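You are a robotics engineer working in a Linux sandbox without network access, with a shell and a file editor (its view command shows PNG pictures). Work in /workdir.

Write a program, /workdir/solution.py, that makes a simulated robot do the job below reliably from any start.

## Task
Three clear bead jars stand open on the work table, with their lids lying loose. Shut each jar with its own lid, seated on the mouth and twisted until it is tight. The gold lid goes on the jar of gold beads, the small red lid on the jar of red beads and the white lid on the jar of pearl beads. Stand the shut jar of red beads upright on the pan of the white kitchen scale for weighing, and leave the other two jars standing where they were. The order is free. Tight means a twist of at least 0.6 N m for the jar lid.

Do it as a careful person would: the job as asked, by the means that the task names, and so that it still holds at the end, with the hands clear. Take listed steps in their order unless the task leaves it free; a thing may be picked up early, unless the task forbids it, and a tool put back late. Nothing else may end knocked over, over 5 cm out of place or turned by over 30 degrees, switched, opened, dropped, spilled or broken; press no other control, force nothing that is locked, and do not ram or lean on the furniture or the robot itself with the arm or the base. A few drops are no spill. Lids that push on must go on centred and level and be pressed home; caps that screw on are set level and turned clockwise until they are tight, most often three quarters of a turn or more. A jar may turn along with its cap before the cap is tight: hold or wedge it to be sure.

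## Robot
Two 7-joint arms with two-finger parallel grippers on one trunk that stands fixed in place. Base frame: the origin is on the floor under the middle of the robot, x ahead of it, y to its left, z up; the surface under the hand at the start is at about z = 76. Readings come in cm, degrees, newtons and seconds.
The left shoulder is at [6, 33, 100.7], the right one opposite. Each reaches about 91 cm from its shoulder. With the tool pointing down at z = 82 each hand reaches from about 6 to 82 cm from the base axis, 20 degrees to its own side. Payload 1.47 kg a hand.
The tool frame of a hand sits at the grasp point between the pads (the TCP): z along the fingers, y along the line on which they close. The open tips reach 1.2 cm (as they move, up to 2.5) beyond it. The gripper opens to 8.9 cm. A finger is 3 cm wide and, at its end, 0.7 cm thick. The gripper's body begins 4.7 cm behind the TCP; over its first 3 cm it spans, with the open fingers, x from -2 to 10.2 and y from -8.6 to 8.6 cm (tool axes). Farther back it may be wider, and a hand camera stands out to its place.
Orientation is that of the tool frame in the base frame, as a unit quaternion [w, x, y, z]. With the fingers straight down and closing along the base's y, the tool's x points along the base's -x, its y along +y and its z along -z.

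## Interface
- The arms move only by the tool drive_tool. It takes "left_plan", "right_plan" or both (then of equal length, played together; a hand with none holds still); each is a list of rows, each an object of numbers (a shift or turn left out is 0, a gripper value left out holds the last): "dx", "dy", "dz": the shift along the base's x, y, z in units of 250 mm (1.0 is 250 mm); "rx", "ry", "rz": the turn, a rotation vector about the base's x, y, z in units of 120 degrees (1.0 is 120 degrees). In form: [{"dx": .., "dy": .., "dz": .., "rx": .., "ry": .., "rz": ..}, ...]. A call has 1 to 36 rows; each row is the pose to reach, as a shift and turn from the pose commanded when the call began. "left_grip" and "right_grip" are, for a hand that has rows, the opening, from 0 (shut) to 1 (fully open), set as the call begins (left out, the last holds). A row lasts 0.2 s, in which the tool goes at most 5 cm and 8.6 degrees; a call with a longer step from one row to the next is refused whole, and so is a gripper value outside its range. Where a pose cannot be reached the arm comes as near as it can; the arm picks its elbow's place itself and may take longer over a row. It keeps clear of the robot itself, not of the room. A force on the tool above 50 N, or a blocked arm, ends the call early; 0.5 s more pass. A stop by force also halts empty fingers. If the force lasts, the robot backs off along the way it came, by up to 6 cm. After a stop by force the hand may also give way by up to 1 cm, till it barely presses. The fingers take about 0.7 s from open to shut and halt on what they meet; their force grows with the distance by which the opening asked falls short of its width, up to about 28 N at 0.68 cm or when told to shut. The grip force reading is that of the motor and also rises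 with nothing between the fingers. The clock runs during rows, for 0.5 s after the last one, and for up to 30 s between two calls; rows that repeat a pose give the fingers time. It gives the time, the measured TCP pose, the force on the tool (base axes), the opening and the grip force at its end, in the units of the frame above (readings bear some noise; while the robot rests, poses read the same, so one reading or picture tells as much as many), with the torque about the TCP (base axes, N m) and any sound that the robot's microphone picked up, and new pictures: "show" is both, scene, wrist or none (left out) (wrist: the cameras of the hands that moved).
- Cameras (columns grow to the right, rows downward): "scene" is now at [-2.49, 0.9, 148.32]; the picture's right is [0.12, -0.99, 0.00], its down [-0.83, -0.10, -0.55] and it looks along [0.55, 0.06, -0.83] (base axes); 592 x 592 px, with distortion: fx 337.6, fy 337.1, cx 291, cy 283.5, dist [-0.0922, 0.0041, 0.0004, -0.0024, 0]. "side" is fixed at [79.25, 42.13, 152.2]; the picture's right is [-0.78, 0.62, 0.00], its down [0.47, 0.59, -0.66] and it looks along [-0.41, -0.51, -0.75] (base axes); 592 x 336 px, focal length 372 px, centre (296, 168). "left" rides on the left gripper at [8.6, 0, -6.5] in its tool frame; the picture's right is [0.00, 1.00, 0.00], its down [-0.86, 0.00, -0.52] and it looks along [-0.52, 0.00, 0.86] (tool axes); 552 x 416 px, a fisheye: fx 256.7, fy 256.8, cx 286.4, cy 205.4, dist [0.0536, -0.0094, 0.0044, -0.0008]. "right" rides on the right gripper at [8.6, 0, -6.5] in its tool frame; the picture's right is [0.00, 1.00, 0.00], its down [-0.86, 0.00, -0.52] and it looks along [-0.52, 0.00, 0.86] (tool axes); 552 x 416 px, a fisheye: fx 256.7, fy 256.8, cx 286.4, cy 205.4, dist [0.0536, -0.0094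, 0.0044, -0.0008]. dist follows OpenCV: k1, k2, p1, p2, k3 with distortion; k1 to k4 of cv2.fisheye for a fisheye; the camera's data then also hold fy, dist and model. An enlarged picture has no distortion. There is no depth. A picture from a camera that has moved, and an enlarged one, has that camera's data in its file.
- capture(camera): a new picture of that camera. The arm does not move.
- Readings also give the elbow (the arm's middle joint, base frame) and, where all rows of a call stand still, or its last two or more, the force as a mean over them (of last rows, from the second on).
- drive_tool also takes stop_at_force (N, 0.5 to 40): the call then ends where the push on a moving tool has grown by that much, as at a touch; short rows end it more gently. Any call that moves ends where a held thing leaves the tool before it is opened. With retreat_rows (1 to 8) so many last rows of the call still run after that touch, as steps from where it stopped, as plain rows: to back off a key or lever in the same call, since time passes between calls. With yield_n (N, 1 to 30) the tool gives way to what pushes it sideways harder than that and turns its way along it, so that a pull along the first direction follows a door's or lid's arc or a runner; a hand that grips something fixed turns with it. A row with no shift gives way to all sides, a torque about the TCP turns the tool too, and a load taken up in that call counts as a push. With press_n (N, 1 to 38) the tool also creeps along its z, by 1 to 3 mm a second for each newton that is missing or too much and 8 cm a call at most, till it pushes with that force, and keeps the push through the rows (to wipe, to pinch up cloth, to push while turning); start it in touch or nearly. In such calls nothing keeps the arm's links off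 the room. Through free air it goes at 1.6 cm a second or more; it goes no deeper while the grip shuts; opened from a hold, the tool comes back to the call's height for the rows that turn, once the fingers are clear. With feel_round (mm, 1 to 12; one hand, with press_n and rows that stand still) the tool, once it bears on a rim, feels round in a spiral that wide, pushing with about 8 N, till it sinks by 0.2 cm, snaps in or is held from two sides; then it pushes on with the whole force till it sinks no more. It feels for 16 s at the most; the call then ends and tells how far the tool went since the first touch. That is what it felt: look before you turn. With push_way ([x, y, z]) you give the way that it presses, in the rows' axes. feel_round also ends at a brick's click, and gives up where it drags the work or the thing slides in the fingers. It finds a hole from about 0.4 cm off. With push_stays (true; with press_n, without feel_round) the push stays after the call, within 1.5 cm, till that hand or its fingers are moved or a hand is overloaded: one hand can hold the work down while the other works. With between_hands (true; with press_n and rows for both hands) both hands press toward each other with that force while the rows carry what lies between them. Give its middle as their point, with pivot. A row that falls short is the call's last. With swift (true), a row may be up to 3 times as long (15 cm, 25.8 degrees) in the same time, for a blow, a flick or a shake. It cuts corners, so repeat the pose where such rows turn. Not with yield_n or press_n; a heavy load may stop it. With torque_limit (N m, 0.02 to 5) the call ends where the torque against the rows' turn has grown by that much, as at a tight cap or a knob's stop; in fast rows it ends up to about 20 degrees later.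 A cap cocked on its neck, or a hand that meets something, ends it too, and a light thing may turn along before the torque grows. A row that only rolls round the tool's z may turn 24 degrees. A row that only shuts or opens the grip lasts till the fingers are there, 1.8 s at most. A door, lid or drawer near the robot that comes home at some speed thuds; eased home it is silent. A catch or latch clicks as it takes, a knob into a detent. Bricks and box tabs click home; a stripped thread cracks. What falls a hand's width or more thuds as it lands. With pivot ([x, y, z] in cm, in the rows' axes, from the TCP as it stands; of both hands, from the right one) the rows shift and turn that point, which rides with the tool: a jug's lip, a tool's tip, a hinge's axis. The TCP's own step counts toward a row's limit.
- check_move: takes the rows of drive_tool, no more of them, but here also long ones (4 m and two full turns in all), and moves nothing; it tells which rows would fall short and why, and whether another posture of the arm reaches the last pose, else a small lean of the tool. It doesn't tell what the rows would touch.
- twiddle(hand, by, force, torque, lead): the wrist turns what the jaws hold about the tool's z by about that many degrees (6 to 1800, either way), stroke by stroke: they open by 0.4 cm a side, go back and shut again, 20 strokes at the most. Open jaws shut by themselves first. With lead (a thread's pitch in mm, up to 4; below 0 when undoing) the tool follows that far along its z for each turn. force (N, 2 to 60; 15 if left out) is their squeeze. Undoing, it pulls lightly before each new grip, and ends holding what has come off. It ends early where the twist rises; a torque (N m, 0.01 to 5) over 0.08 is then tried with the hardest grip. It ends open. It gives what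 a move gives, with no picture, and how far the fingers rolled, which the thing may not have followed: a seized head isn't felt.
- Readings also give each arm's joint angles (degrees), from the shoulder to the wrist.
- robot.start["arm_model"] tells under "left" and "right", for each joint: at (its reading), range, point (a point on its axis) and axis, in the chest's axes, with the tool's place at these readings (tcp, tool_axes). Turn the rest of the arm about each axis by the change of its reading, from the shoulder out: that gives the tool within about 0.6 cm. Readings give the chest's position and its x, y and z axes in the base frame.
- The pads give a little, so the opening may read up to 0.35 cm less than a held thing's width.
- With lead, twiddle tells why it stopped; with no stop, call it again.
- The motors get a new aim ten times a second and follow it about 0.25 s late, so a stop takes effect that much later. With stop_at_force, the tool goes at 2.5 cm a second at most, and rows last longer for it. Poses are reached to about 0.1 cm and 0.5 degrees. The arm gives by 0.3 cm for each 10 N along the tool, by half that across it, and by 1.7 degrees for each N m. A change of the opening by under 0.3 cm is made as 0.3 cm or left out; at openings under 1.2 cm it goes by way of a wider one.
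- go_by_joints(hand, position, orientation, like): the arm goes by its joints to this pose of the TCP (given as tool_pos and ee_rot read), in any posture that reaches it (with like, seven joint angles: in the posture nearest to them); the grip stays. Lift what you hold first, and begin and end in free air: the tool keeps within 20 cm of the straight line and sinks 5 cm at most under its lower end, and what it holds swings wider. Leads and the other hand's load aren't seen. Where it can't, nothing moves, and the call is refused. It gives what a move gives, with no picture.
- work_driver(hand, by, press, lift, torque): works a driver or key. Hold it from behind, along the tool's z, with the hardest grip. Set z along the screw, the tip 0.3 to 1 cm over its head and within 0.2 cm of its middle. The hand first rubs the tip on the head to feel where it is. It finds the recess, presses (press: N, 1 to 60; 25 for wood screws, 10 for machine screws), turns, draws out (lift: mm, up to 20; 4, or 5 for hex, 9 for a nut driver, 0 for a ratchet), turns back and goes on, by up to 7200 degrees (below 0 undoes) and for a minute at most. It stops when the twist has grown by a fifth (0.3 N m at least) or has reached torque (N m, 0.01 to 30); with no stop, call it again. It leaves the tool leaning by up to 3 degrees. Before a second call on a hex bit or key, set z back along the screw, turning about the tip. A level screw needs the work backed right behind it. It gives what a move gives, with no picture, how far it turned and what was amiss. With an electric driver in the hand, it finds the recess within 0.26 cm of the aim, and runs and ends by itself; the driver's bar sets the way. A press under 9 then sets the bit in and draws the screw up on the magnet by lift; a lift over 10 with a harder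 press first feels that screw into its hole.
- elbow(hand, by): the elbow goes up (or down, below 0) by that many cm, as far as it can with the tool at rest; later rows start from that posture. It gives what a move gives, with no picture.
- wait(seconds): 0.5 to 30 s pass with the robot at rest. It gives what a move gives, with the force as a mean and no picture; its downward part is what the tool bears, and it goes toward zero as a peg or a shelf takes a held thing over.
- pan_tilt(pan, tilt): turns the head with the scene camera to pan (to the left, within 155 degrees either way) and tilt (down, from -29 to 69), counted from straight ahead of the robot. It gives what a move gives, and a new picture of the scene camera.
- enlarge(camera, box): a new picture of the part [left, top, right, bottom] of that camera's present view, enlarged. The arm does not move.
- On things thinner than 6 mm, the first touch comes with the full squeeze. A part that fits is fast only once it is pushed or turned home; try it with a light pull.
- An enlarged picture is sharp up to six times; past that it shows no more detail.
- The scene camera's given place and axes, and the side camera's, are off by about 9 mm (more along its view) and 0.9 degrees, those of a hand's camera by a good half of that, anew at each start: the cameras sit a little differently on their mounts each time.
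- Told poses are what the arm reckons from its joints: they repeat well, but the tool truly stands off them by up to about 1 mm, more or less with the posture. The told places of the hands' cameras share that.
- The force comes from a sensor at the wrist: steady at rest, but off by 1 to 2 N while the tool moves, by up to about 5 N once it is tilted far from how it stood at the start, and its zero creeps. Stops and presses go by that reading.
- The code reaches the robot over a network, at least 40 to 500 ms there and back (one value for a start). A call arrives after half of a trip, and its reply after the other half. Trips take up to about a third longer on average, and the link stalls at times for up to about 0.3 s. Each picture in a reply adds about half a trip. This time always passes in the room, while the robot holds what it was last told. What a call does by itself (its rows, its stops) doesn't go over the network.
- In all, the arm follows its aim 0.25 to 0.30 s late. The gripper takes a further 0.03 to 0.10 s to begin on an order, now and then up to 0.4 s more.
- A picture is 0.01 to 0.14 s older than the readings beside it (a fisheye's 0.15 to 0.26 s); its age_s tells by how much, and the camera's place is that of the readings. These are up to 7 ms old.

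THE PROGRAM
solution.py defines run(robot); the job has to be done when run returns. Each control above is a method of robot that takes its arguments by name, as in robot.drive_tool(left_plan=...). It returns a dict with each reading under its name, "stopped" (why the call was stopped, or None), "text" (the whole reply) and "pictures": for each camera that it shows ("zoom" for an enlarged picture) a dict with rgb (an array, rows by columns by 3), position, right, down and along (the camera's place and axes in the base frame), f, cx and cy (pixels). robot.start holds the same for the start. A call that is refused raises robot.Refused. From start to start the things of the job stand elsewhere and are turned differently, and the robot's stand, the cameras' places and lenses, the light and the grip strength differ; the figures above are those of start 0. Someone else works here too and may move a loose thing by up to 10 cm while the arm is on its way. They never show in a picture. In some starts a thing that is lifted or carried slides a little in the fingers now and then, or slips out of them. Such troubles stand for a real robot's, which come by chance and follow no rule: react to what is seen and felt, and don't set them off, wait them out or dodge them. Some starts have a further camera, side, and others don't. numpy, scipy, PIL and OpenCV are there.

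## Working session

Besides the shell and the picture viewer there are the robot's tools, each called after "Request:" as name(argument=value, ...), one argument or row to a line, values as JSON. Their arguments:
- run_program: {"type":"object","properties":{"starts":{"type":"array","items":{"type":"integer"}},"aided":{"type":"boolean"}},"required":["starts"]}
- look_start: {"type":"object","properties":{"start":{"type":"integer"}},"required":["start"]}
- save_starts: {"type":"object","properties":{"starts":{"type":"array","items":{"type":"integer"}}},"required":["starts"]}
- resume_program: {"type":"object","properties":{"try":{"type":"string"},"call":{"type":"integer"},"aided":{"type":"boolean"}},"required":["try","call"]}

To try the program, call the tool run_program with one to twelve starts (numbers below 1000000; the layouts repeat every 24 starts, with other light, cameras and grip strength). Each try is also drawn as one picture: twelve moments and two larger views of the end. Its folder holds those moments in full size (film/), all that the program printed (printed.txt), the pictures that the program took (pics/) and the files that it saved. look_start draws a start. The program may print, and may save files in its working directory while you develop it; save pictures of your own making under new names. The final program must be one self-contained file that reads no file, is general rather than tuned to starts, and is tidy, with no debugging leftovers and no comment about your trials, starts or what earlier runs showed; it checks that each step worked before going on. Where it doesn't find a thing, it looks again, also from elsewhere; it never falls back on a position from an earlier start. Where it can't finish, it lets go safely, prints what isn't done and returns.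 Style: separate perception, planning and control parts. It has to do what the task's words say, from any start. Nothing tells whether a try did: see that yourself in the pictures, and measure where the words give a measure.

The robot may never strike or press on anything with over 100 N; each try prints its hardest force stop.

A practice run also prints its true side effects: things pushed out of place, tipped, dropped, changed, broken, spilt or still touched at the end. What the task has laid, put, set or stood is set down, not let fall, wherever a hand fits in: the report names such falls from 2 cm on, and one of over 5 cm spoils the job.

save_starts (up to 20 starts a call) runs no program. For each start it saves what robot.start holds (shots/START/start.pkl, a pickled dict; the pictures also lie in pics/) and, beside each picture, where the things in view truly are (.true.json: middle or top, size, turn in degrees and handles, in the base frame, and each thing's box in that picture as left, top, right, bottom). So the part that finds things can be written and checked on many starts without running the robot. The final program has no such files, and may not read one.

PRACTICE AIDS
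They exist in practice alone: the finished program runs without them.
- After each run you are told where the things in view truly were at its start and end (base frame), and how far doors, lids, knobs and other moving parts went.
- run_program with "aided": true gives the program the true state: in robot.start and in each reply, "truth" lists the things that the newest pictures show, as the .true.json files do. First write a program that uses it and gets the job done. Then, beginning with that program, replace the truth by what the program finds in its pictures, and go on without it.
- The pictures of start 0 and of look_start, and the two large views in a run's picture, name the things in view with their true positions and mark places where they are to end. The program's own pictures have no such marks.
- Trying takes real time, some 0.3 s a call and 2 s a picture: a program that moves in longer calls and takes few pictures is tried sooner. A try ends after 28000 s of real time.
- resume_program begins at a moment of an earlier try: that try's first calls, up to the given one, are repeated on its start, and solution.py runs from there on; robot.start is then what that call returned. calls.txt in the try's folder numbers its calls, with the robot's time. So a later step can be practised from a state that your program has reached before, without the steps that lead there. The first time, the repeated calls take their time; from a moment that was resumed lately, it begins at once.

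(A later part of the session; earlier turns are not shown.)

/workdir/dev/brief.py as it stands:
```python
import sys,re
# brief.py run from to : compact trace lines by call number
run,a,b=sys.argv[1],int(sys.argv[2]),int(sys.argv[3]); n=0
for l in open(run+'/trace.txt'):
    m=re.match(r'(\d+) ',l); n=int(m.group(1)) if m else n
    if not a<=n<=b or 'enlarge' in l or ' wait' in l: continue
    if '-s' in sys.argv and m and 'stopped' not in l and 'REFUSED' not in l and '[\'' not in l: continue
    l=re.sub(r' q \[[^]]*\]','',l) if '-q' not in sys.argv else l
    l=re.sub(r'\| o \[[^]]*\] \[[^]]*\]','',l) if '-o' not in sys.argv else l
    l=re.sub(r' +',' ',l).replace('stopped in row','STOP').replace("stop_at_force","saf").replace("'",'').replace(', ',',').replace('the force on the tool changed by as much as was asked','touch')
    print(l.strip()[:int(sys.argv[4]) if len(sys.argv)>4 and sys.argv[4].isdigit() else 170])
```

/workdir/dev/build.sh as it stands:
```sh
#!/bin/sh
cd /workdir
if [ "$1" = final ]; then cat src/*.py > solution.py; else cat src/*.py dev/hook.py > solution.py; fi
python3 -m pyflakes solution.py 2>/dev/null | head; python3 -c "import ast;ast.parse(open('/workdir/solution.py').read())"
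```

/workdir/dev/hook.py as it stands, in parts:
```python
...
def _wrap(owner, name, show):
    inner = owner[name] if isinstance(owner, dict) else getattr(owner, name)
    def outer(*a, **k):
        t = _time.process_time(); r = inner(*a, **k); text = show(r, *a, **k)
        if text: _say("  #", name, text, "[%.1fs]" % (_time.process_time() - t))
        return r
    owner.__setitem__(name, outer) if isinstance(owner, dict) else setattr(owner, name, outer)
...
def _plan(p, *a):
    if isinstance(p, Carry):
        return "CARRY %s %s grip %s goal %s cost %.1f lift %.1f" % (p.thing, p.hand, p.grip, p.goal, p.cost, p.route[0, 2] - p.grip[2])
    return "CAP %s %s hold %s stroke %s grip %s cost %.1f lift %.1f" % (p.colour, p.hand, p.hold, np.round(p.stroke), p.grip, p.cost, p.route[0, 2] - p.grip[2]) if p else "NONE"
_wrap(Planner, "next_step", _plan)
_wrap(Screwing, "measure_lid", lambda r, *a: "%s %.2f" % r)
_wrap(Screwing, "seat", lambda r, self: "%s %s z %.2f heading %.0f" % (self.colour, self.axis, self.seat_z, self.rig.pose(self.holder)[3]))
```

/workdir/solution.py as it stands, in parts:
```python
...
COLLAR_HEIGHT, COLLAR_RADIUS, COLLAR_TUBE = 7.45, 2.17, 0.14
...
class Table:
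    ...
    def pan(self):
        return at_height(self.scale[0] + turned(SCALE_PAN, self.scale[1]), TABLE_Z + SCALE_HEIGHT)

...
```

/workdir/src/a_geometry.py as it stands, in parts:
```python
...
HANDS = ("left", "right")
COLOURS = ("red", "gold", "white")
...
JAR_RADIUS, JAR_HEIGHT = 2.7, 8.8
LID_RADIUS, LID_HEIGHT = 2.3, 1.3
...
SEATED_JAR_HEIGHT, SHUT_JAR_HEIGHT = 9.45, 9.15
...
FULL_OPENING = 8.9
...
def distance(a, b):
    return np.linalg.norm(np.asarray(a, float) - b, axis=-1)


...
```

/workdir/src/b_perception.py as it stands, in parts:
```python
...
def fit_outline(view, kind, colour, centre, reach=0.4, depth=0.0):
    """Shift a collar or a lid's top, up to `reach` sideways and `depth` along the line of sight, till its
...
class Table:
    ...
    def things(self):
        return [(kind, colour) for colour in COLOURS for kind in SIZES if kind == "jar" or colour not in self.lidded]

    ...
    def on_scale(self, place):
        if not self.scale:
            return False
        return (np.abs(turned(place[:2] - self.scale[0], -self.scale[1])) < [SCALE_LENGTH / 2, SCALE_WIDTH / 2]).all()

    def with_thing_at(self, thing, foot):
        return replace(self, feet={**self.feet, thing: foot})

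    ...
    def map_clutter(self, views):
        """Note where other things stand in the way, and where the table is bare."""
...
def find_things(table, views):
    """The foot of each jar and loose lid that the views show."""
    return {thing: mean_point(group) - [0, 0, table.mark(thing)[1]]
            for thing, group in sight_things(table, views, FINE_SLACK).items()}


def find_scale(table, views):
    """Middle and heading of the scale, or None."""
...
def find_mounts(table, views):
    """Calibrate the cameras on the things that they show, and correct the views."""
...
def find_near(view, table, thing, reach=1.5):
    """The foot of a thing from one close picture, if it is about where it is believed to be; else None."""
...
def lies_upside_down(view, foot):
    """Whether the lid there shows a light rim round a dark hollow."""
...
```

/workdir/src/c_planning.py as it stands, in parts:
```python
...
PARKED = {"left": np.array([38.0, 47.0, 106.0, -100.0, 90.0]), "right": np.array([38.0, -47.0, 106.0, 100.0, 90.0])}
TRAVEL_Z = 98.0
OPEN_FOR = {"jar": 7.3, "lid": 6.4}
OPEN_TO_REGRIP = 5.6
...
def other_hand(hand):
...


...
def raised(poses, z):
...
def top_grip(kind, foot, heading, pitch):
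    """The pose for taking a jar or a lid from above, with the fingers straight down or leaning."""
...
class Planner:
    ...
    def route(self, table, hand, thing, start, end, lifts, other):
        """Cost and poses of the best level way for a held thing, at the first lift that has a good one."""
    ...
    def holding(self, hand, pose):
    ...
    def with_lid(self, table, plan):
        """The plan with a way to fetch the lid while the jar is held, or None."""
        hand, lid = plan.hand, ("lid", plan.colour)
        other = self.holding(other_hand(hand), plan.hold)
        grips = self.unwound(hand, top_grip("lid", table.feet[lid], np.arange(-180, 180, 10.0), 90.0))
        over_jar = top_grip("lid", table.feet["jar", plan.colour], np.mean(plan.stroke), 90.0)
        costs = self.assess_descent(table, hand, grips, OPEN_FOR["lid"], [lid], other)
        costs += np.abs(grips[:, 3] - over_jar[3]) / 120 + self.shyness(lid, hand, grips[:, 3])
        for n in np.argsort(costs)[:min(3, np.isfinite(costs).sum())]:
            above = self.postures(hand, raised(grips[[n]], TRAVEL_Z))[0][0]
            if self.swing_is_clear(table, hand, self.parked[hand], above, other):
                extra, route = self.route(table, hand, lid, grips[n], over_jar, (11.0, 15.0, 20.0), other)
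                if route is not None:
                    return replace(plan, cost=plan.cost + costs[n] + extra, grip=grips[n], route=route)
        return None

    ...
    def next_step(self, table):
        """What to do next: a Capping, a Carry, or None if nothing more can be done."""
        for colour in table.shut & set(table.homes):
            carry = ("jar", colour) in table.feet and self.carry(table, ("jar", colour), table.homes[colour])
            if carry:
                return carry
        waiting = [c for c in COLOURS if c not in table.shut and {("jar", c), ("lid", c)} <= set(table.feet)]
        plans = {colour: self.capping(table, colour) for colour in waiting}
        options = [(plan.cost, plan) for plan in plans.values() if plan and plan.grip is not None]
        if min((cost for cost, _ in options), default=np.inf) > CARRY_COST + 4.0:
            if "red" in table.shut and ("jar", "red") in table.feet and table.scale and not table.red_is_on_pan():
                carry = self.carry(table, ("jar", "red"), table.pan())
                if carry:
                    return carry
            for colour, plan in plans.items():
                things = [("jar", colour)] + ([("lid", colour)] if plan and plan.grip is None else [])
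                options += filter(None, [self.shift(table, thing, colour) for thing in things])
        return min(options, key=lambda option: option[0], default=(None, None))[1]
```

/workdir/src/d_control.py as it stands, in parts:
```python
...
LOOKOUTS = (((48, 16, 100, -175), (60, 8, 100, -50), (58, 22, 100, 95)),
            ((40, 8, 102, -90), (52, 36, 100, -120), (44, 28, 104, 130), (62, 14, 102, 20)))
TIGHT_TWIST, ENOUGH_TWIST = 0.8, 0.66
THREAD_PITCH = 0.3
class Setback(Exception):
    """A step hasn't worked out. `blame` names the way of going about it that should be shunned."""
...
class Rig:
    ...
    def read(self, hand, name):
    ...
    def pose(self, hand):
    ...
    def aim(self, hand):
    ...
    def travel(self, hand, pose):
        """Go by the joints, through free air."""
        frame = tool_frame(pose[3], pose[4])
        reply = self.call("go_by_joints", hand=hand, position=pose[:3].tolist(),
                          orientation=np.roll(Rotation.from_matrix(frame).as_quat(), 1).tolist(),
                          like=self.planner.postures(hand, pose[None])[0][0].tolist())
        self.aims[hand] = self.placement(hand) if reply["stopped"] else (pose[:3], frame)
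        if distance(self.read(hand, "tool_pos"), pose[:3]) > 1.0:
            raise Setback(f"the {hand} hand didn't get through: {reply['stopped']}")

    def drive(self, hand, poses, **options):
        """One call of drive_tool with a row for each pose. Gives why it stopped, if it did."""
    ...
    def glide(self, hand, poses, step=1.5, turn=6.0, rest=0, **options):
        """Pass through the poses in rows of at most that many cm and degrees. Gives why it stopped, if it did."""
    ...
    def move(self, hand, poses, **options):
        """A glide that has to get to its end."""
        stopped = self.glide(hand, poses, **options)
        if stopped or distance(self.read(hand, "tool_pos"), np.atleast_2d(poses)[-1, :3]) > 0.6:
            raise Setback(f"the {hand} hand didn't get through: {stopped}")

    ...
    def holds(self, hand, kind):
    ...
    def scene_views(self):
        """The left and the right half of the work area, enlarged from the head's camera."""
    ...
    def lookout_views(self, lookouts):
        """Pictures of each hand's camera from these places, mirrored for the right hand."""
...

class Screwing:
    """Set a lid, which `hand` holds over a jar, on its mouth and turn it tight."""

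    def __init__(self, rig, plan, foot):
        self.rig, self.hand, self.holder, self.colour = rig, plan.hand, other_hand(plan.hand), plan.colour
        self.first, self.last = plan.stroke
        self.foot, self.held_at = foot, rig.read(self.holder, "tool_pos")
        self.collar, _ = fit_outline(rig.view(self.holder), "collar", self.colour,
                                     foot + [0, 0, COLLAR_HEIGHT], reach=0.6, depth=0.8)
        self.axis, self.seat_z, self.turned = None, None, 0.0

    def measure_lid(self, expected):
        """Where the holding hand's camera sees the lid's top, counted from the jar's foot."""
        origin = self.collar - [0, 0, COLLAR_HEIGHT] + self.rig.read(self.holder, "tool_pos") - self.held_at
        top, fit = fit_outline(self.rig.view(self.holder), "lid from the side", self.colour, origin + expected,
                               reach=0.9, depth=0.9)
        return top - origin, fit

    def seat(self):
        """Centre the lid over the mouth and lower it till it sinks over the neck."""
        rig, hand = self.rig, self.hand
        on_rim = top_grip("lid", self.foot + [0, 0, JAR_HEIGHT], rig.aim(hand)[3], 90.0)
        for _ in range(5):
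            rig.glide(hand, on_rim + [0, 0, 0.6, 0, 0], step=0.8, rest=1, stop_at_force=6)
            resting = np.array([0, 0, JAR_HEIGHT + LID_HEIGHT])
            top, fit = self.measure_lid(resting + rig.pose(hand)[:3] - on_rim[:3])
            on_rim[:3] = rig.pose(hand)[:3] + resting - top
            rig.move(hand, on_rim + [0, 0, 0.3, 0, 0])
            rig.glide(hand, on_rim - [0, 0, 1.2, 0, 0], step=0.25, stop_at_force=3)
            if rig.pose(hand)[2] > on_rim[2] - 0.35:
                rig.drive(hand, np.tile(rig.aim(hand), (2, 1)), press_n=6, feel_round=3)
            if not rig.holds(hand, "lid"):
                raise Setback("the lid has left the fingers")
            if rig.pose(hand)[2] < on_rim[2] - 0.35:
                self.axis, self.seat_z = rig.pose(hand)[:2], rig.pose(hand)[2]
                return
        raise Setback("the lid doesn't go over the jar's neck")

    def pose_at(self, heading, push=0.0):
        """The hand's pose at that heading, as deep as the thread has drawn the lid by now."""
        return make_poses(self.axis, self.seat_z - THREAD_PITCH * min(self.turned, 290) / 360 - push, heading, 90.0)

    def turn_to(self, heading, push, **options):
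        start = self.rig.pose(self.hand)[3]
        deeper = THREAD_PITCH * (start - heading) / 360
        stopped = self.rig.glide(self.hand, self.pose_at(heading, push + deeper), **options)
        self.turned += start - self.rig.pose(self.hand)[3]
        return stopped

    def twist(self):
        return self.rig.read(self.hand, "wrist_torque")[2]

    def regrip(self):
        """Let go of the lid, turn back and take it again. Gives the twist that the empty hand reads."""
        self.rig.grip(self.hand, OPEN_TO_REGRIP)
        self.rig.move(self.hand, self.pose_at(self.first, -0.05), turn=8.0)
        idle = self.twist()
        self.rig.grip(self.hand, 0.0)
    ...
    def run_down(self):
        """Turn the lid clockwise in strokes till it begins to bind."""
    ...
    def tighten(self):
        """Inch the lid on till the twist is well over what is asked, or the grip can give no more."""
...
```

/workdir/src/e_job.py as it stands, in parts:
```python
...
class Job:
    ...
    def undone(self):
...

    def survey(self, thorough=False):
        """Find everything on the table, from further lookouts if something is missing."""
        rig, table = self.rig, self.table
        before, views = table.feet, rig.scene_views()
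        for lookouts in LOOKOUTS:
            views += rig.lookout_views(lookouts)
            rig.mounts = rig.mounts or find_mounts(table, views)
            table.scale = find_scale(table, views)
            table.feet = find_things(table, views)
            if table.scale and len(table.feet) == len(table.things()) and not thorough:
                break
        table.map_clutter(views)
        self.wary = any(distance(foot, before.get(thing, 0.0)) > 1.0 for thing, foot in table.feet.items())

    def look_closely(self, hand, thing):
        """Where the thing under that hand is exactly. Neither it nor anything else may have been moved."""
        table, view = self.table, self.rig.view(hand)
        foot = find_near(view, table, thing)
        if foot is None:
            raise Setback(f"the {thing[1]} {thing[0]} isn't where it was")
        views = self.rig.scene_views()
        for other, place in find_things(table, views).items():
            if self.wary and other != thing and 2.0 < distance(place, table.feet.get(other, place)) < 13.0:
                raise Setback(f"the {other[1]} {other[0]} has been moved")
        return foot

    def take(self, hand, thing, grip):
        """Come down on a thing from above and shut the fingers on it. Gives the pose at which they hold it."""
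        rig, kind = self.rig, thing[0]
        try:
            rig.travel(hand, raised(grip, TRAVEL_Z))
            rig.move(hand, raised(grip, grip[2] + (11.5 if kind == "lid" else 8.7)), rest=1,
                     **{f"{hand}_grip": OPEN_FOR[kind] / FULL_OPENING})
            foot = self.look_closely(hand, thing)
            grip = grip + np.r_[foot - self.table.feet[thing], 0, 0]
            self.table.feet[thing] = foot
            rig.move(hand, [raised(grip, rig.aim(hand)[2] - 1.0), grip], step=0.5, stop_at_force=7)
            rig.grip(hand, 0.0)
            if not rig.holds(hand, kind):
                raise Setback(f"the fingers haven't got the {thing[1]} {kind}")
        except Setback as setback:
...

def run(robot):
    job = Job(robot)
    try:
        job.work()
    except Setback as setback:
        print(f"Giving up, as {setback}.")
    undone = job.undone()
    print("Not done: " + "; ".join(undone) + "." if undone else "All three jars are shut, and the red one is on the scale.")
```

```bash
cd /workdir; python3 - <<'E'
p='src/d_control.py'; s=open(p).read()
s=s.replace('''            raise Setback(f"the {hand} hand didn't get through: {reply['stopped']}")''','''            raise Setback(f"the {hand} hand didn't get through")''')
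s=s.replace('''            raise Setback(f"the {hand} hand didn't get through: {stopped}")''','''            raise Setback(f"the {hand} hand was held up" if self.read(hand, "grip_width") > 4.0
                          else f"the {hand} hand has lost what it held")''')
a=s.index('class Screwing:')
s=s[:a]+'''class Screwing:
    """Set a lid, which `hand` holds over a jar, on its mouth and turn it tight."""

    def __init__(self, rig, plan, foot):
        self.rig, self.hand, self.holder, self.colour = rig, plan.hand, other_hand(plan.hand), plan.colour
        self.first, self.last = plan.stroke
        self.foot, self.held_at = foot, rig.read(self.holder, "tool_pos")
        self.collar, _ = fit_outline(rig.view(self.holder), "collar", self.colour,
                                     foot + [0, 0, COLLAR_HEIGHT], reach=0.6, depth=0.8)
        self.axis, self.seat_z, self.turned = None, None, 0.0

    def measure_lid(self, expected):
        """Where the holding hand's camera sees the lid's top, counted from the jar's foot; or None."""
        origin = self.collar - [0, 0, COLLAR_HEIGHT] + self.rig.read(self.holder, "tool_pos") - self.held_at
        top, fit = fit_outline(self.rig.view(self.holder), "lid", self.colour, origin + expected, reach=0.9, depth=0.9)
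        return top - origin if fit > 0.42 else None

    def lid_is_down_to(self, height):
        """Whether the lid is seen on the middle of the jar, with its top at about that height."""
        top = self.measure_lid(np.array([0, 0, height]))
        return top is not None and distance(top[:2], 0) < 0.3 and abs(top[2] - height) < 0.3

    def lower_onto_mouth(self, on_rim):
        """Centre the lid over the mouth and lower it till it bears. `on_rim` is the pose at which it
        is thought to touch the rim; gives a better one."""
        rig, hand = self.rig, self.hand
        rig.glide(hand, on_rim + [0, 0, 0.6, 0, 0], step=0.8, rest=1, stop_at_force=6)
        resting = np.array([0, 0, JAR_HEIGHT + LID_HEIGHT])
        top = self.measure_lid(resting + rig.pose(hand)[:3] - on_rim[:3])
        if top is not None:
            on_rim = np.r_[rig.pose(hand)[:3] + resting - top, on_rim[3:]]
        rig.move(hand, on_rim + [0, 0, 0.3, 0, 0])
        rig.glide(hand, on_rim - [0, 0, 1.2, 0, 0], step=0.25, stop_at_force=3)
        if rig.holds(hand, "lid") and rig.pose(hand)[2] > on_rim[2] - 0.35:
            rig.drive(hand, np.tile(rig.aim(hand), (2, 1)), press_n=6, feel_round=3)
        return on_rim

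    def seat(self, on_the_jar):
        """Get the lid over the neck, unless it is `on_the_jar` and sits there already."""
        rig, hand = self.rig, self.hand
        on_rim = top_grip("lid", self.foot + [0, 0, JAR_HEIGHT], rig.aim(hand)[3], 90.0)
        tries = 0
        while not (on_the_jar and self.lid_is_down_to(SEATED_JAR_HEIGHT - 0.05)):
            if not rig.holds(hand, "lid"):
                raise Setback("the lid has left the fingers")
            if tries == 4:
                raise Setback("the lid doesn't go over the jar's neck")
            on_rim, on_the_jar, tries = self.lower_onto_mouth(on_rim), True, tries + 1
        self.axis, self.seat_z = rig.pose(hand)[:2], rig.pose(hand)[2]
'''+s[s.index('\n    def pose_at('):]
open(p,'w').write(s)

p='src/c_planning.py'; s=open(p).read()
s=s.replace('''        hand, lid = plan.hand, ("lid", plan.colour)
        other = self.holding(''','''        hand, lid = plan.hand, ("lid", plan.colour)
        if plan.colour in table.lidded:
            seat = table.feet["jar", plan.colour] + [0, 0, SEATED_JAR_HEIGHT - LID_HEIGHT]
            return replace(plan, grip=top_grip("lid", seat, np.mean(plan.stroke), 90.0))
        other = self.holding(''')
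s=s.replace('''        waiting = [c for c in COLOURS if c not in table.shut and {("jar", c), ("lid", c)} <= set(table.feet)]
''','''        waiting = [c for c in COLOURS if c not in table.shut and ("jar", c) in table.feet
                   and (("lid", c) in table.feet or c in table.lidded)]
''')
open(p,'w').write(s)

p='src/e_job.py'; s=open(p).read()
a=s.index('    def survey('); b=s.index('def run(robot)')
s=s[:a]+'''    def survey(self, thorough=False):
        """Find everything on the table, from further lookouts if something is missing."""
        rig, table = self.rig, self.table
        before, views = table.feet, rig.scene_views()
        for lookouts in LOOKOUTS:
            views += rig.lookout_views(lookouts)
            rig.mounts = rig.mounts or find_mounts(table, views)
            table.scale = find_scale(table, views)
            table.feet = find_things(table, views)
            if table.scale and len(table.feet) == len(table.things()) and not thorough:
                break
        table.map_clutter(views)
        self.wary = any(distance(foot, before.get(thing, 0.0)) > 1.0 for thing, foot in table.feet.items())

    def notice_moves(self, views, but=None):
        """Raise a Setback if the views show a thing away from its place."""
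        for thing, place in find_things(self.table, views).items():
            if self.wary and thing != but and 2.0 < distance(place, self.table.feet.get(thing, place)) < 13.0:
                raise Setback(f"the {thing[1]} {thing[0]} has been moved")

    def look_closely(self, hand, thing):
        """Where the thing under that hand is exactly. Neither it nor anything else may have been moved."""
        table, view = self.table, self.rig.view(hand)
        foot = find_near(view, table, thing)
        if foot is None:
            table.misses.append((thing, table.feet[thing]))
            raise Setback(f"the {thing[1]} {thing[0]} isn't where it was")
        if thing[0] == "lid" and lies_upside_down(view, foot):
            table.misses.append((thing, table.feet[thing]))
            raise Setback(f"the {thing[1]} lid lies upside down")
        self.notice_moves(self.rig.scene_views(), but=thing)
        return foot

    def take(self, hand, thing, grip, kind):
        """Come down on a thing from above and shut the fingers on it, or on its lid if that is the `kind`.
        Gives the pose at which they hold it."""
        rig = self.rig
        try:
            rig.travel(hand, raised(grip, max(TRAVEL_Z, grip[2] + LOOK_FROM[kind])))
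            rig.move(hand, raised(grip, grip[2] + LOOK_FROM[kind]), rest=1,
                     **{f"{hand}_grip": OPEN_FOR[kind] / FULL_OPENING})
            foot = self.look_closely(hand, thing)
            grip = grip + np.r_[foot - self.table.feet[thing], 0, 0]
            self.table.feet[thing] = foot
            rig.move(hand, [raised(grip, rig.aim(hand)[2] - 1.0), grip], step=0.5, stop_at_force=7)
            rig.grip(hand, 0.0)
            if not rig.holds(hand, kind):
                raise Setback(f"the fingers haven't got the {thing[1]} {kind}")
        except Setback as setback:
            setback.blame = (thing, hand, grip[3])
            raise
        return grip

    def bring(self, hand, thing, route):
        """Lift what the hand holds and take it along the route."""
        rig = self.rig
        rig.move(hand, raised(rig.aim(hand), route[0, 2]), step=1.0)
        rig.move(hand, route[1:], step=1.4, turn=5.0)
        if not rig.holds(hand, thing[0]):
            raise Setback(f"the {thing[1]} {thing[0]} has left the fingers")

    def set_down(self, hand, pose):
        """Lower what the hand holds till it bears, which should be at about that pose."""
        rig = self.rig
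        rig.move(hand, raised(pose, rig.aim(hand)[2]))
        if not rig.glide(hand, raised(pose, pose[2] - 1.0), step=0.35, stop_at_force=4):
            raise Setback("nothing bears what the hand sets down")

    def put_back(self, hand, thing, route, grip):
        """If the hand still holds the thing, retrace the route and set it down where it was taken."""
        rig = self.rig
        if rig.holds(hand, thing[0]):
            reached = np.argmin(distance(route[:, :2], rig.pose(hand)[:2]))
            rig.glide(hand, np.vstack([raised(rig.aim(hand), route[0, 2]), route[reached::-1]]), step=1.2, turn=5.0)
            rig.glide(hand, raised(rig.aim(hand), grip[2] - 1.0), step=0.35, stop_at_force=4)

    def withdraw(self, hand, opening):
        """Let go, rise straight up and park the hand."""
        rig = self.rig
        if distance(rig.read(hand, "tool_pos"), PARKED[hand][:3]) < 2.0:
            return
        if abs(rig.read(hand, "grip_width") - opening) > 0.3:
            rig.grip(hand, opening)
        rig.glide(hand, raised(rig.aim(hand), max(TRAVEL_Z, rig.aim(hand)[2])), step=2.0)
        rig.travel(hand, PARKED[hand])

    def check_scale(self, hand, thing, goal):
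        """Make sure that the scale is still under the jar that the hand holds over its pan."""
        table = self.table.with_thing_at(thing, goal + [0, 0, 1.2])
        scale = find_scale(table, [self.rig.view(hand)] + self.rig.scene_views())
        if self.wary and (scale is None or distance(scale[0], table.scale[0]) > 1.0):
            raise Setback("the scale isn't where it was")

    def carry(self, plan):
        rig, table, hand, thing, kind = self.rig, self.table, plan.hand, plan.thing, plan.thing[0]
        try:
            grip = self.take(hand, thing, plan.grip, kind)
            start = table.feet[thing]
            if kind == "jar" and thing[1] != "red":
                table.homes.setdefault(thing[1], start)
            try:
                self.bring(hand, thing, plan.route)
                if table.on_scale(plan.goal):
                    self.check_scale(hand, thing, plan.goal)
                self.set_down(hand, grip + np.r_[plan.goal - start, 0, 0])
            except Setback:
                self.put_back(hand, thing, plan.route, grip)
                raise
            table.feet[thing] = plan.goal
            rig.grip(hand, OPEN_FOR[kind])
            rig.move(hand, raised(rig.aim(hand), rig.aim(hand)[2] + LOOK_FROM[kind]), rest=1)
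            table.feet[thing] = self.look_closely(hand, thing)
            if kind == "jar" and distance(table.feet[thing], table.homes.get(thing[1], 0.0)) < 1.5:
                del table.homes[thing[1]]
        finally:
            self.withdraw(hand, OPEN_FOR[kind])

    def seat_lid(self, plan, screwing):
        """Take the lid, from the table or where it already lies on the jar, and seat it."""
        table, hand, lid = self.table, plan.hand, ("lid", plan.colour)
        if plan.colour in table.lidded:
            self.take(hand, ("jar", plan.colour), plan.grip, "lid")
            screwing.seat(on_the_jar=True)
            return
        grip = self.take(hand, lid, plan.grip, "lid")
        try:
            self.bring(hand, lid, plan.route)
            screwing.seat(on_the_jar=False)
        except Setback:
            self.put_back(hand, lid, plan.route, grip)
            raise
        table.lidded.add(plan.colour)
        del table.feet[lid]

    def cap(self, plan):
        rig, table, hand, holder = self.rig, self.table, plan.hand, other_hand(plan.hand)
        jar = ("jar", plan.colour)
        try:
            self.take(holder, jar, plan.hold, "jar")
            screwing = Screwing(rig, plan, table.feet[jar])
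            try:
                self.seat_lid(plan, screwing)
                screwing.run_down()
                twist = screwing.tighten()
                rig.grip(hand, OPEN_TO_REGRIP)
                rig.move(hand, screwing.pose_at(np.mean(plan.stroke), -0.05))
            finally:
                self.withdraw(hand, OPEN_TO_REGRIP)
            if not screwing.lid_is_down_to(SHUT_JAR_HEIGHT):
                raise Setback(f"the {plan.colour} lid isn't seen to sit down on its jar")
            print(f"The {plan.colour} lid is on: turned {screwing.turned:.0f} degrees, to {twist:.2f} N m.")
            table.shut.add(plan.colour)
        finally:
            self.withdraw(holder, OPEN_FOR["jar"])

    def work(self):
        for hand in HANDS:
            self.rig.travel(hand, PARKED[hand])
            self.rig.grip(hand, OPEN_FOR["jar"])
        self.survey()
        stuck = False
        for _ in range(self.MOST_STEPS):
            step = self.planner.next_step(self.table)
            try:
                if step:
                    (self.cap if isinstance(step, Capping) else self.carry)(step)
                    self.wary = True
                elif not self.undone():
                    self.notice_moves(self.rig.scene_views())
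                    return
                elif stuck:
                    return
                else:
                    self.survey(thorough=True)
            except Setback as setback:
                print(f"Looking again, as {setback}.")
                self.survey()
                if setback.blame and not self.wary:
                    self.planner.setbacks.append(setback.blame)
            stuck = step is None


'''+s[b:]
open(p,'w').write(s)
p='src/d_control.py'; s=open(p).read()
s=s.replace('TIGHT_TWIST, ENOUGH_TWIST','LOOK_FROM = {"jar": 8.7, "lid": 11.5}\nTIGHT_TWIST, ENOUGH_TWIST',1)
open(p,'w').write(s)
p='dev/hook.py'; s=open(p).read()
s=s.replace('''_wrap(Screwing, "measure_lid", lambda r, *a: "%s %.2f" % r)''','''_wrap(Screwing, "measure_lid", lambda r, *a: "%s" % (r,))''')
s=s.replace('lambda r, self: "%s %s z %.2f heading','lambda r, self, **k: "%s %s z %.2f heading')
s=s.replace('p.route[0, 2] - p.grip[2]) if p else "NONE"','p.route[0, 2] - p.grip[2] if p.route is not None else 0) if p else "NONE"')
s+='Job.MOST_STEPS = 12\n'
open(p,'w').write(s)
E
dev/build.sh
```

```text
(no output)
```

Request:
run_program(
  starts=[0,3,5],
  aided=true,
)

```text
start 0: the program ran to its end; ended at 677 s after 297 calls; force stops 0; side effects: none; picture: runs/016_start0/film.png
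truly, at the start (base frame, cm): gold bead jar middle [53.5, 17.1, 80.4], turned -15.0 degrees; red bead jar middle [52.7, 1.2, 80.4], turned -135.0 degrees; pearl bead jar middle [49.1, -8.3, 80.4], turned 147.0 degrees; kitchen scale pan top [50.8, -27.0, 77.8], turned -90.0 degrees; kitchen scale middle [49.0, -27.0, 76.9], turned -90.0 degrees; kitchen scale tare button middle [42.3, -31.2, 77.9], slid to -0.0 (shut 0.0, open 0.2); jar lid middle [46.0, 14.0, 76.6], turned -90.0 degrees; jar lid middle [67.0, -21.0, 76.6], turned -90.0 degrees; jar lid middle [57.0, 26.0, 76.6], turned -90.0 degrees
truly, at the end (base frame, cm): gold bead jar middle [53.4, 17.6, 80.4], turned -15.0 degrees; red bead jar middle [50.8, -26.7, 82.2], turned -136.0 degrees; pearl bead jar middle [49.1, -8.2, 80.4], turned 144.0 degrees; kitchen scale pan top [50.8, -27.0, 77.8], turned -90.0 degrees; jar lid middle [50.8, -26.7, 86.3], turned -4.0 degrees; kitchen scale tare button middle [42.3, -31.2, 77.9], slid to -0.0 (shut 0.0, open 0.2); kitchen scale middle [49.0, -27.0, 76.9], turned -90.0 degrees; jar lid middle [53.4, 17.6, 84.5], turned 15.0 degrees; beading thread middle [66.1, -42.5, 76.0]; teal floss reel middle [69.0, 45.5, 78.6], turned -90.0 degrees; pencil middle [67.5, -53.0, 76.4], turned -84.0 degrees; threaded needle middle [66.5, -30.0, 76.0], turned -82.0 degrees
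truly, parts that move: kitchen scale tare button slides from 0 (shut) to 2 (open) mm: -0 at the start, -0 to -0 on the way, -0 at the end; upper front lock turns from 0 (shut) to 80 (open) degrees: -0 at the start, -0 to -0 on the way, -0 at the end; lower front lock turns from 0 (shut) to 80 (open) degrees: -0 at the start, -0 to -0 on the way, -0 at the end; front leg foot section slides from 0 (shut) to 150 (open) mm: -0 at the start, -0 to -0 on the way, -0 at the end; front tripod leg turns from -1 (shut) to 16 (open) degrees: -0 at the start, -0 to -0 on the way, -0 at the end; front leg section slides from 0 (shut) to 150 (open) mm: -0 at the start, -0 to -0 on the way, -0 at the end; front leg brace turns from -2 (shut) to 60 (open) degrees: 0 at the start, 0 to 0 on the way, 0 at the end; tilt lock knob turns from 0 (shut) to 120 (open) degrees: 0 at the start, 0 to 0 on the way, 0 at the end
The white lid is on: turned 275 degrees, to 1.12 N m.
The red lid is on: turned 274 degrees, to 0.92 N m.
Looking again, as the lid doesn't go over the jar's neck.
The gold lid is on: turned 261 degrees, to 0.86 N m.
All three jars are shut, and the red one is on the scale.

start 3: the program ran to its end; ended at 481 s after 250 calls; force stops 0; side effects: none; picture: runs/016_start3/film.png
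truly, at the start (base frame, cm): gold bead jar middle [72.7, 25.0, 80.4], turned -126.0 degrees; red bead jar middle [61.5, -4.7, 80.4], turned -121.0 degrees; pearl bead jar middle [58.7, 12.2, 80.4], turned -68.0 degrees; kitchen scale pan top [45.8, -22.0, 77.8], turned -90.0 degrees; kitchen scale middle [44.0, -22.0, 76.9], turned -90.0 degrees; kitchen scale tare button middle [37.3, -26.2, 77.9], slid to -0.0 (shut 0.0, open 0.2); jar lid middle [62.0, -16.0, 76.6], turned -90.0 degrees; needle stand middle [68.0, -32.0, 78.1], turned -90.0 degrees; jar lid middle [41.0, 19.0, 76.6], turned -90.0 degrees; teal floss reel middle [64.0, 50.5, 78.6], turned -90.0 degrees; teal tassel middle [75.1, -2.2, 76.6], turned 11.0 degrees
truly, at the end (base frame, cm): gold bead jar middle [72.8, 25.2, 80.4], turned -122.0 degrees; red bead jar middle [45.9, -21.8, 82.2], turned -121.0 degrees; pearl bead jar middle [58.7, 12.2, 80.4], turned -68.0 degrees; kitchen scale pan top [45.8, -22.0, 77.8], turned -90.0 degrees; jar lid middle [45.9, -21.8, 86.3], turned 52.0 degrees; kitchen scale tare button middle [37.3, -26.2, 77.9], slid to -0.0 (shut 0.0, open 0.2); teal floss reel middle [64.0, 50.5, 78.6], turned -90.0 degrees; pencil middle [62.5, -48.0, 76.4], turned -84.0 degrees; kitchen scale middle [44.0, -22.0, 76.9], turned -90.0 degrees; beading thread middle [61.1, -37.5, 76.0]; teal floss middle [66.1, 42.1, 76.1]; winder spindle middle [70.0, 59.0, 78.4], turned to 0.0 degrees (shut 0.0, open 360.0); needle stand middle [68.0, -32.0, 78.1], turned -90.0 degrees; threaded needle middle [61.5, -25.0, 76.0], turned -82.0 degrees
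truly, parts that move: kitchen scale tare button slides from 0 (shut) to 2 (open) mm: -0 at the start, -0 to -0 on the way, -0 at the end; winder spindle turns from 0 (shut) to 360 (open) degrees: 0 at the start, 0 to 0 on the way, 0 at the end; upper front lock turns from 0 (shut) to 80 (open) degrees: -0 at the start, -0 to -0 on the way, -0 at the end; lower front lock turns from 0 (shut) to 80 (open) degrees: -0 at the start, -0 to -0 on the way, -0 at the end; front tripod leg turns from -1 (shut) to 16 (open) degrees: -0 at the start, -0 to -0 on the way, -0 at the end; front leg section slides from 0 (shut) to 150 (open) mm: -0 at the start, -0 to -0 on the way, -0 at the end; front leg foot section slides from 0 (shut) to 150 (open) mm: -0 at the start, -0 to -0 on the way, -0 at the end; front leg brace turns from -2 (shut) to 60 (open) degrees: 0 at the start, 0 to 0 on the way, 0 at the end
The red lid is on: turned 273 degrees, to 1.05 N m.
The white lid is on: turned 272 degrees, to 0.80 N m.
The gold lid is on: turned 259 degrees, to 0.80 N m.
All three jars are shut, and the red one is on the scale.

start 5: the program ran to its end; ended at 593 s after 268 calls; force stops 0; side effects: none; picture: runs/016_start5/film.png
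truly, at the start (base frame, cm): gold bead jar middle [64.7, 15.6, 80.4], turned -130.0 degrees; red bead jar middle [55.6, -4.3, 80.4], turned 93.0 degrees; pearl bead jar middle [65.0, 0.6, 80.4], turned -15.0 degrees; kitchen scale pan top [60.8, -22.0, 77.8], turned -90.0 degrees; kitchen scale tare button middle [52.3, -26.2, 77.9], slid to -0.0 (shut 0.0, open 0.2); kitchen scale middle [59.0, -22.0, 76.9], turned -90.0 degrees; jar lid middle [56.0, 19.0, 76.6], turned -90.0 degrees
truly, at the end (base frame, cm): gold bead jar middle [64.7, 15.5, 80.4], turned -130.0 degrees; red bead jar middle [60.8, -22.2, 82.2], turned 98.0 degrees; pearl bead jar middle [65.0, 0.4, 80.4], turned -18.0 degrees; kitchen scale pan top [60.8, -22.0, 77.8], turned -90.0 degrees; kitchen scale tare button middle [52.3, -26.2, 77.9], slid to -0.0 (shut 0.0, open 0.2); jar lid middle [60.8, -22.2, 86.3], turned -15.0 degrees; kitchen scale middle [59.0, -22.0, 76.9], turned -90.0 degrees
truly, parts that move: kitchen scale tare button slides from 0 (shut) to 2 (open) mm: -0 at the start, -0 to -0 on the way, -0 at the end; upper front lock turns from 0 (shut) to 80 (open) degrees: -0 at the start, -0 to -0 on the way, -0 at the end; lower front lock turns from 0 (shut) to 80 (open) degrees: -0 at the start, -0 to -0 on the way, -0 at the end; front leg section slides from 0 (shut) to 150 (open) mm: -0 at the start, -0 to -0 on the way, -0 at the end; front leg foot section slides from 0 (shut) to 150 (open) mm: -0 at the start, -0 to -0 on the way, -0 at the end; front tripod leg turns from -1 (shut) to 16 (open) degrees: -0 at the start, -0 to -0 on the way, -0 at the end; front leg brace turns from -2 (shut) to 60 (open) degrees: 0 at the start, 0 to 0 on the way, 0 at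 the end
The gold lid is on: turned 261 degrees, to 0.85 N m.
The white lid is on: turned 274 degrees, to 0.81 N m.
The red lid is on: turned 274 degrees, to 1.02 N m.
Looking again, as the right hand was held up.
All three jars are shut, and the red one is on the scale.
```

```bash
cd /workdir; for s in 0 3 5; do echo == $s; grep -E "next_step|measure_lid|# seat" runs/016_start$s/trace.txt | sed 's/ \+/ /g' | cut -c1-150; done; python3 dev/brief.py runs/016_start5 230 268 200 -s
```

```text
== 0
 # next_step CAP white left hold [ 48.23 -7.81 80.8 -20. 13. ] stroke [ 10. -50.] grip [ 46.08 14.05 78.58 -20. 90. ] cost 2.8 lift 11.0 [1.9s]
 # measure_lid [-0.03 0.11 10.63] [0.2s]
 # measure_lid [0.01 0.01 9.38] [0.2s]
 # seat white [49.15 -8.24] z 86.73 heading -20 [0.3s]
 # measure_lid [-0.05 0.07 9.08] [0.2s]
 # next_step CAP red right hold [ 53.36 2.06 80.8 -130. 13. ] stroke [ -95. -130.] grip [ 66.96 -20.76 78.58 -110. 90. ] cost 3.4 lift 11.0 [1.0s]
 # measure_lid [ 0.06 -0.19 10.74] [0.2s]
 # measure_lid [-0. 0. 9.49] [0.2s]
 # seat red [52.62 1.48] z 86.76 heading -130 [0.3s]
 # measure_lid [0.1 0.13 9.21] [0.2s]
 # next_step CAP gold left hold [52.54 17.14 80.8 0. 13. ] stroke [ 30. -30.] grip [57.02 26.03 78.58 20. 90. ] cost 6.5 lift 11.0 [0.4s]
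 # measure_lid [-0.11 0.14 10.73] [0.2s]
 # measure_lid None [0.2s]
 # measure_lid [ 0.29 0.02 10.15] [0.2s]
 # measure_lid None [0.2s]
 # measure_lid [-0.12 -0.05 9.53] [0.2s]
 # measure_lid None [0.2s]
 # measure_lid [ 0.01 0.07 11.33] [0.2s]
 # measure_lid None [0.2s]
 # next_step CAP gold left hold [52.68 17.02 80.8 30. 13. ] stroke [60. -0.] grip [57.09 26.05 78.58 30. 90. ] cost 2.4 lift 11.0 [0.4s]
 # measure_lid [-0.04 0.17 10.74] [0.2s]
 # measure_lid [ 0. -0.02 9.46] [0.2s]
 # seat gold [53.49 17.61] z 86.74 heading 30 [0.3s]
 # measure_lid [-0.02 0. 9.18] [0.2s]
 # next_step CARRY ('jar', 'red') right grip [ 52.64 1.36 82.3 -110. 90. ] goal [ 50.82 -26.63 77.8 ] cost 1.5 lift 3.0 [0.4s]
 # next_step NONE [0.0s]
== 3
 # next_step CAP red right hold [60.66 -4.98 80.8 20. 13. ] stroke [ 50. -10.] grip [ 62.09 -15.95 78.58 -30. 90. ] cost 2.0 lift 11.0 [1.2s]
 # measure_lid [-0.03 0.04 10.94] [0.2s]
 # measure_lid [-0.05 -0.02 9.47] [0.2s]
 # seat red [61.57 -4.68] z 86.52 heading 20 [0.4s]
 # measure_lid [-0.2 -0.08 9.28] [0.2s]
 # next_step CAP white left hold [57.9 11.99 80.8 20. 13. ] stroke [ 50. -10.] grip [41.07 19.08 78.58 90. 90. ] cost 2.8 lift 11.0 [0.7s]
 # measure_lid [-0.14 -0.18 10.69] [0.2s]
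 # measure_lid [0. 0.01 9.41] [0.2s]
 # seat white [58.79 12.34] z 86.71 heading 20 [0.3s]
 # measure_lid [ 0.01 -0.03 9.12] [0.2s]
 # next_step CARRY ('jar', 'red') right grip [ 61.52 -4.61 82.3 -120. 90. ] goal [ 45.8 -21.91 77.8 ] cost 1.3 lift 3.0 [0.6s]
 # next_step CARRY ('jar', 'gold') left grip [ 72.81 25.18 82.3 -100. 90. ] goal [54. 20. 76.] cost 1.8 lift 1.3 [4.8s]
 # next_step CAP gold left hold [ 53.09 20.19 80.8 -10. 13. ] stroke [ 20. -40.] grip [52.07 31.13 78.58 40. 90. ] cost 2.0 lift 11.0 [0.4s]
 # measure_lid [-0.13 -0.06 10.7 ] [0.2s]
 # measure_lid [-0.02 -0.01 9.45] [0.2s]
 # seat gold [54.11 19.97] z 86.73 heading -10 [0.3s]
 # measure_lid [-0.03 0. 9.16] [0.2s]
 # next_step CARRY ('jar', 'gold') left grip [ 53.97 19.91 82.3 -100. 90. ] goal [72.71 25.12 76. ] cost 1.7 lift 1.3 [0.4s]
 # next_step NONE [0.0s]
== 5
 # next_step CAP gold left hold [63.82 15.46 80.8 10. 13. ] stroke [ 40. -20.] grip [67.14 31.13 78.58 10. 90. ] cost 2.2 lift 11.0 [1.3s]
 # measure_lid [-0.29 -0.09 10.8 ] [0.2s]
 # measure_lid [-0.02 -0.01 9.55] [0.2s]
 # seat gold [64.9 15.58] z 86.71 heading 10 [0.4s]
 # measure_lid [-0.05 -0.01 9.23] [0.2s]
 # next_step CAP white left hold [ 65.42 -0.44 80.8 110. 13. ] stroke [140. 80.] grip [ 56.07 19.07 78.58 110. 90. ] cost 8.6 lift 11.0 [0.9s]
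 # measure_lid [ 0.06 -0.22 10.65] [0.2s]
 # measure_lid [ 0.01 -0.04 9.42] [0.2s]
 # seat white [64.98 0.59] z 86.74 heading 110 [0.4s]
 # measure_lid [ 0.1 -0.11 9.11] [0.2s]
 # next_step CARRY ('lid', 'red') right grip [ 76.73 -16.62 78.97 60. 70. ] goal [ 66. -10. 76.] cost 2.3 lift 3.2 [7.8s]
 # next_step CAP red right hold [54.66 -4.79 80.8 20. 13. ] stroke [ 50. -10.] grip [66.13 -9.96 78.58 40. 90. ] cost 1.8 lift 11.0 [0.5s]
 # measure_lid [-0.15 -0.1 10.79] [0.2s]
 # measure_lid [-0.04 -0.04 9.54] [0.2s]
 # seat red [55.53 -4.33] z 86.74 heading 20 [0.4s]
 # measure_lid [-0.05 -0.03 9.3 ] [0.2s]
 # next_step CARRY ('jar', 'red') right grip [ 55.42 -4.4 82.3 -120. 90. ] goal [ 60.7 -22.05 77.8 ] cost 1.1 lift 3.0 [0.4s]
 # next_step CARRY ('jar', 'red') right grip [ 58.28 -12.71 82.3 -130. 90. ] goal [ 60.74 -22.22 77.8 ] cost 0.9 lift 3.0 [0.5s]
 # next_step NONE [0.0s]
# find_scale (array([ 58.94,-22.15]),np.float64(-2.0500000000000003)) [0.6s]
# find_things jr[ 58.28 -12.71 76. ] jg[64.75 15.55 76. ] jw[65.01 0.28 76. ] [3.9s]
# next_step CARRY (jar,red) right grip [ 58.28 -12.71 82.3 -130. 90. ] goal [ 60.74 -22.22 77.8 ] cost 0.9 lift 3.0 [0.5s]
# find_near (jar,red) [ 58.36 -12.56 76. ] believed [ 58.28 -12.71 76. ] [0.1s]
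# find_things jg[64.83 15.49 76. ] jw[65.03 0.33 76. ] [1.0s]
# find_scale (array([ 58.89,-21.91]),np.float64(1.25)) [0.2s]
259 t578.3 drive r 7 {saf: 4} [ 60.79 -22.22 84.09 -129.84 89.9 ] F [0.0,-0.5,-0.5] T [0.1,-0.03,0.02] w 5.24 28.0 STOP 6 (right hand): touch; the commanded pose now l
# find_near (jar,red) [ 60.73 -22.18 77.8 ] believed [ 60.74 -22.22 77.8 ] [0.1s]
# find_things jg[64.83 15.49 76. ] jw[65.03 0.33 76. ] [1.0s]
# next_step NONE [0.0s]
# find_things jr[ 60.58 -22.47 77.8 ] jg[64.83 15.49 76. ] jw[65.03 0.33 76. ] [1.1s]
```

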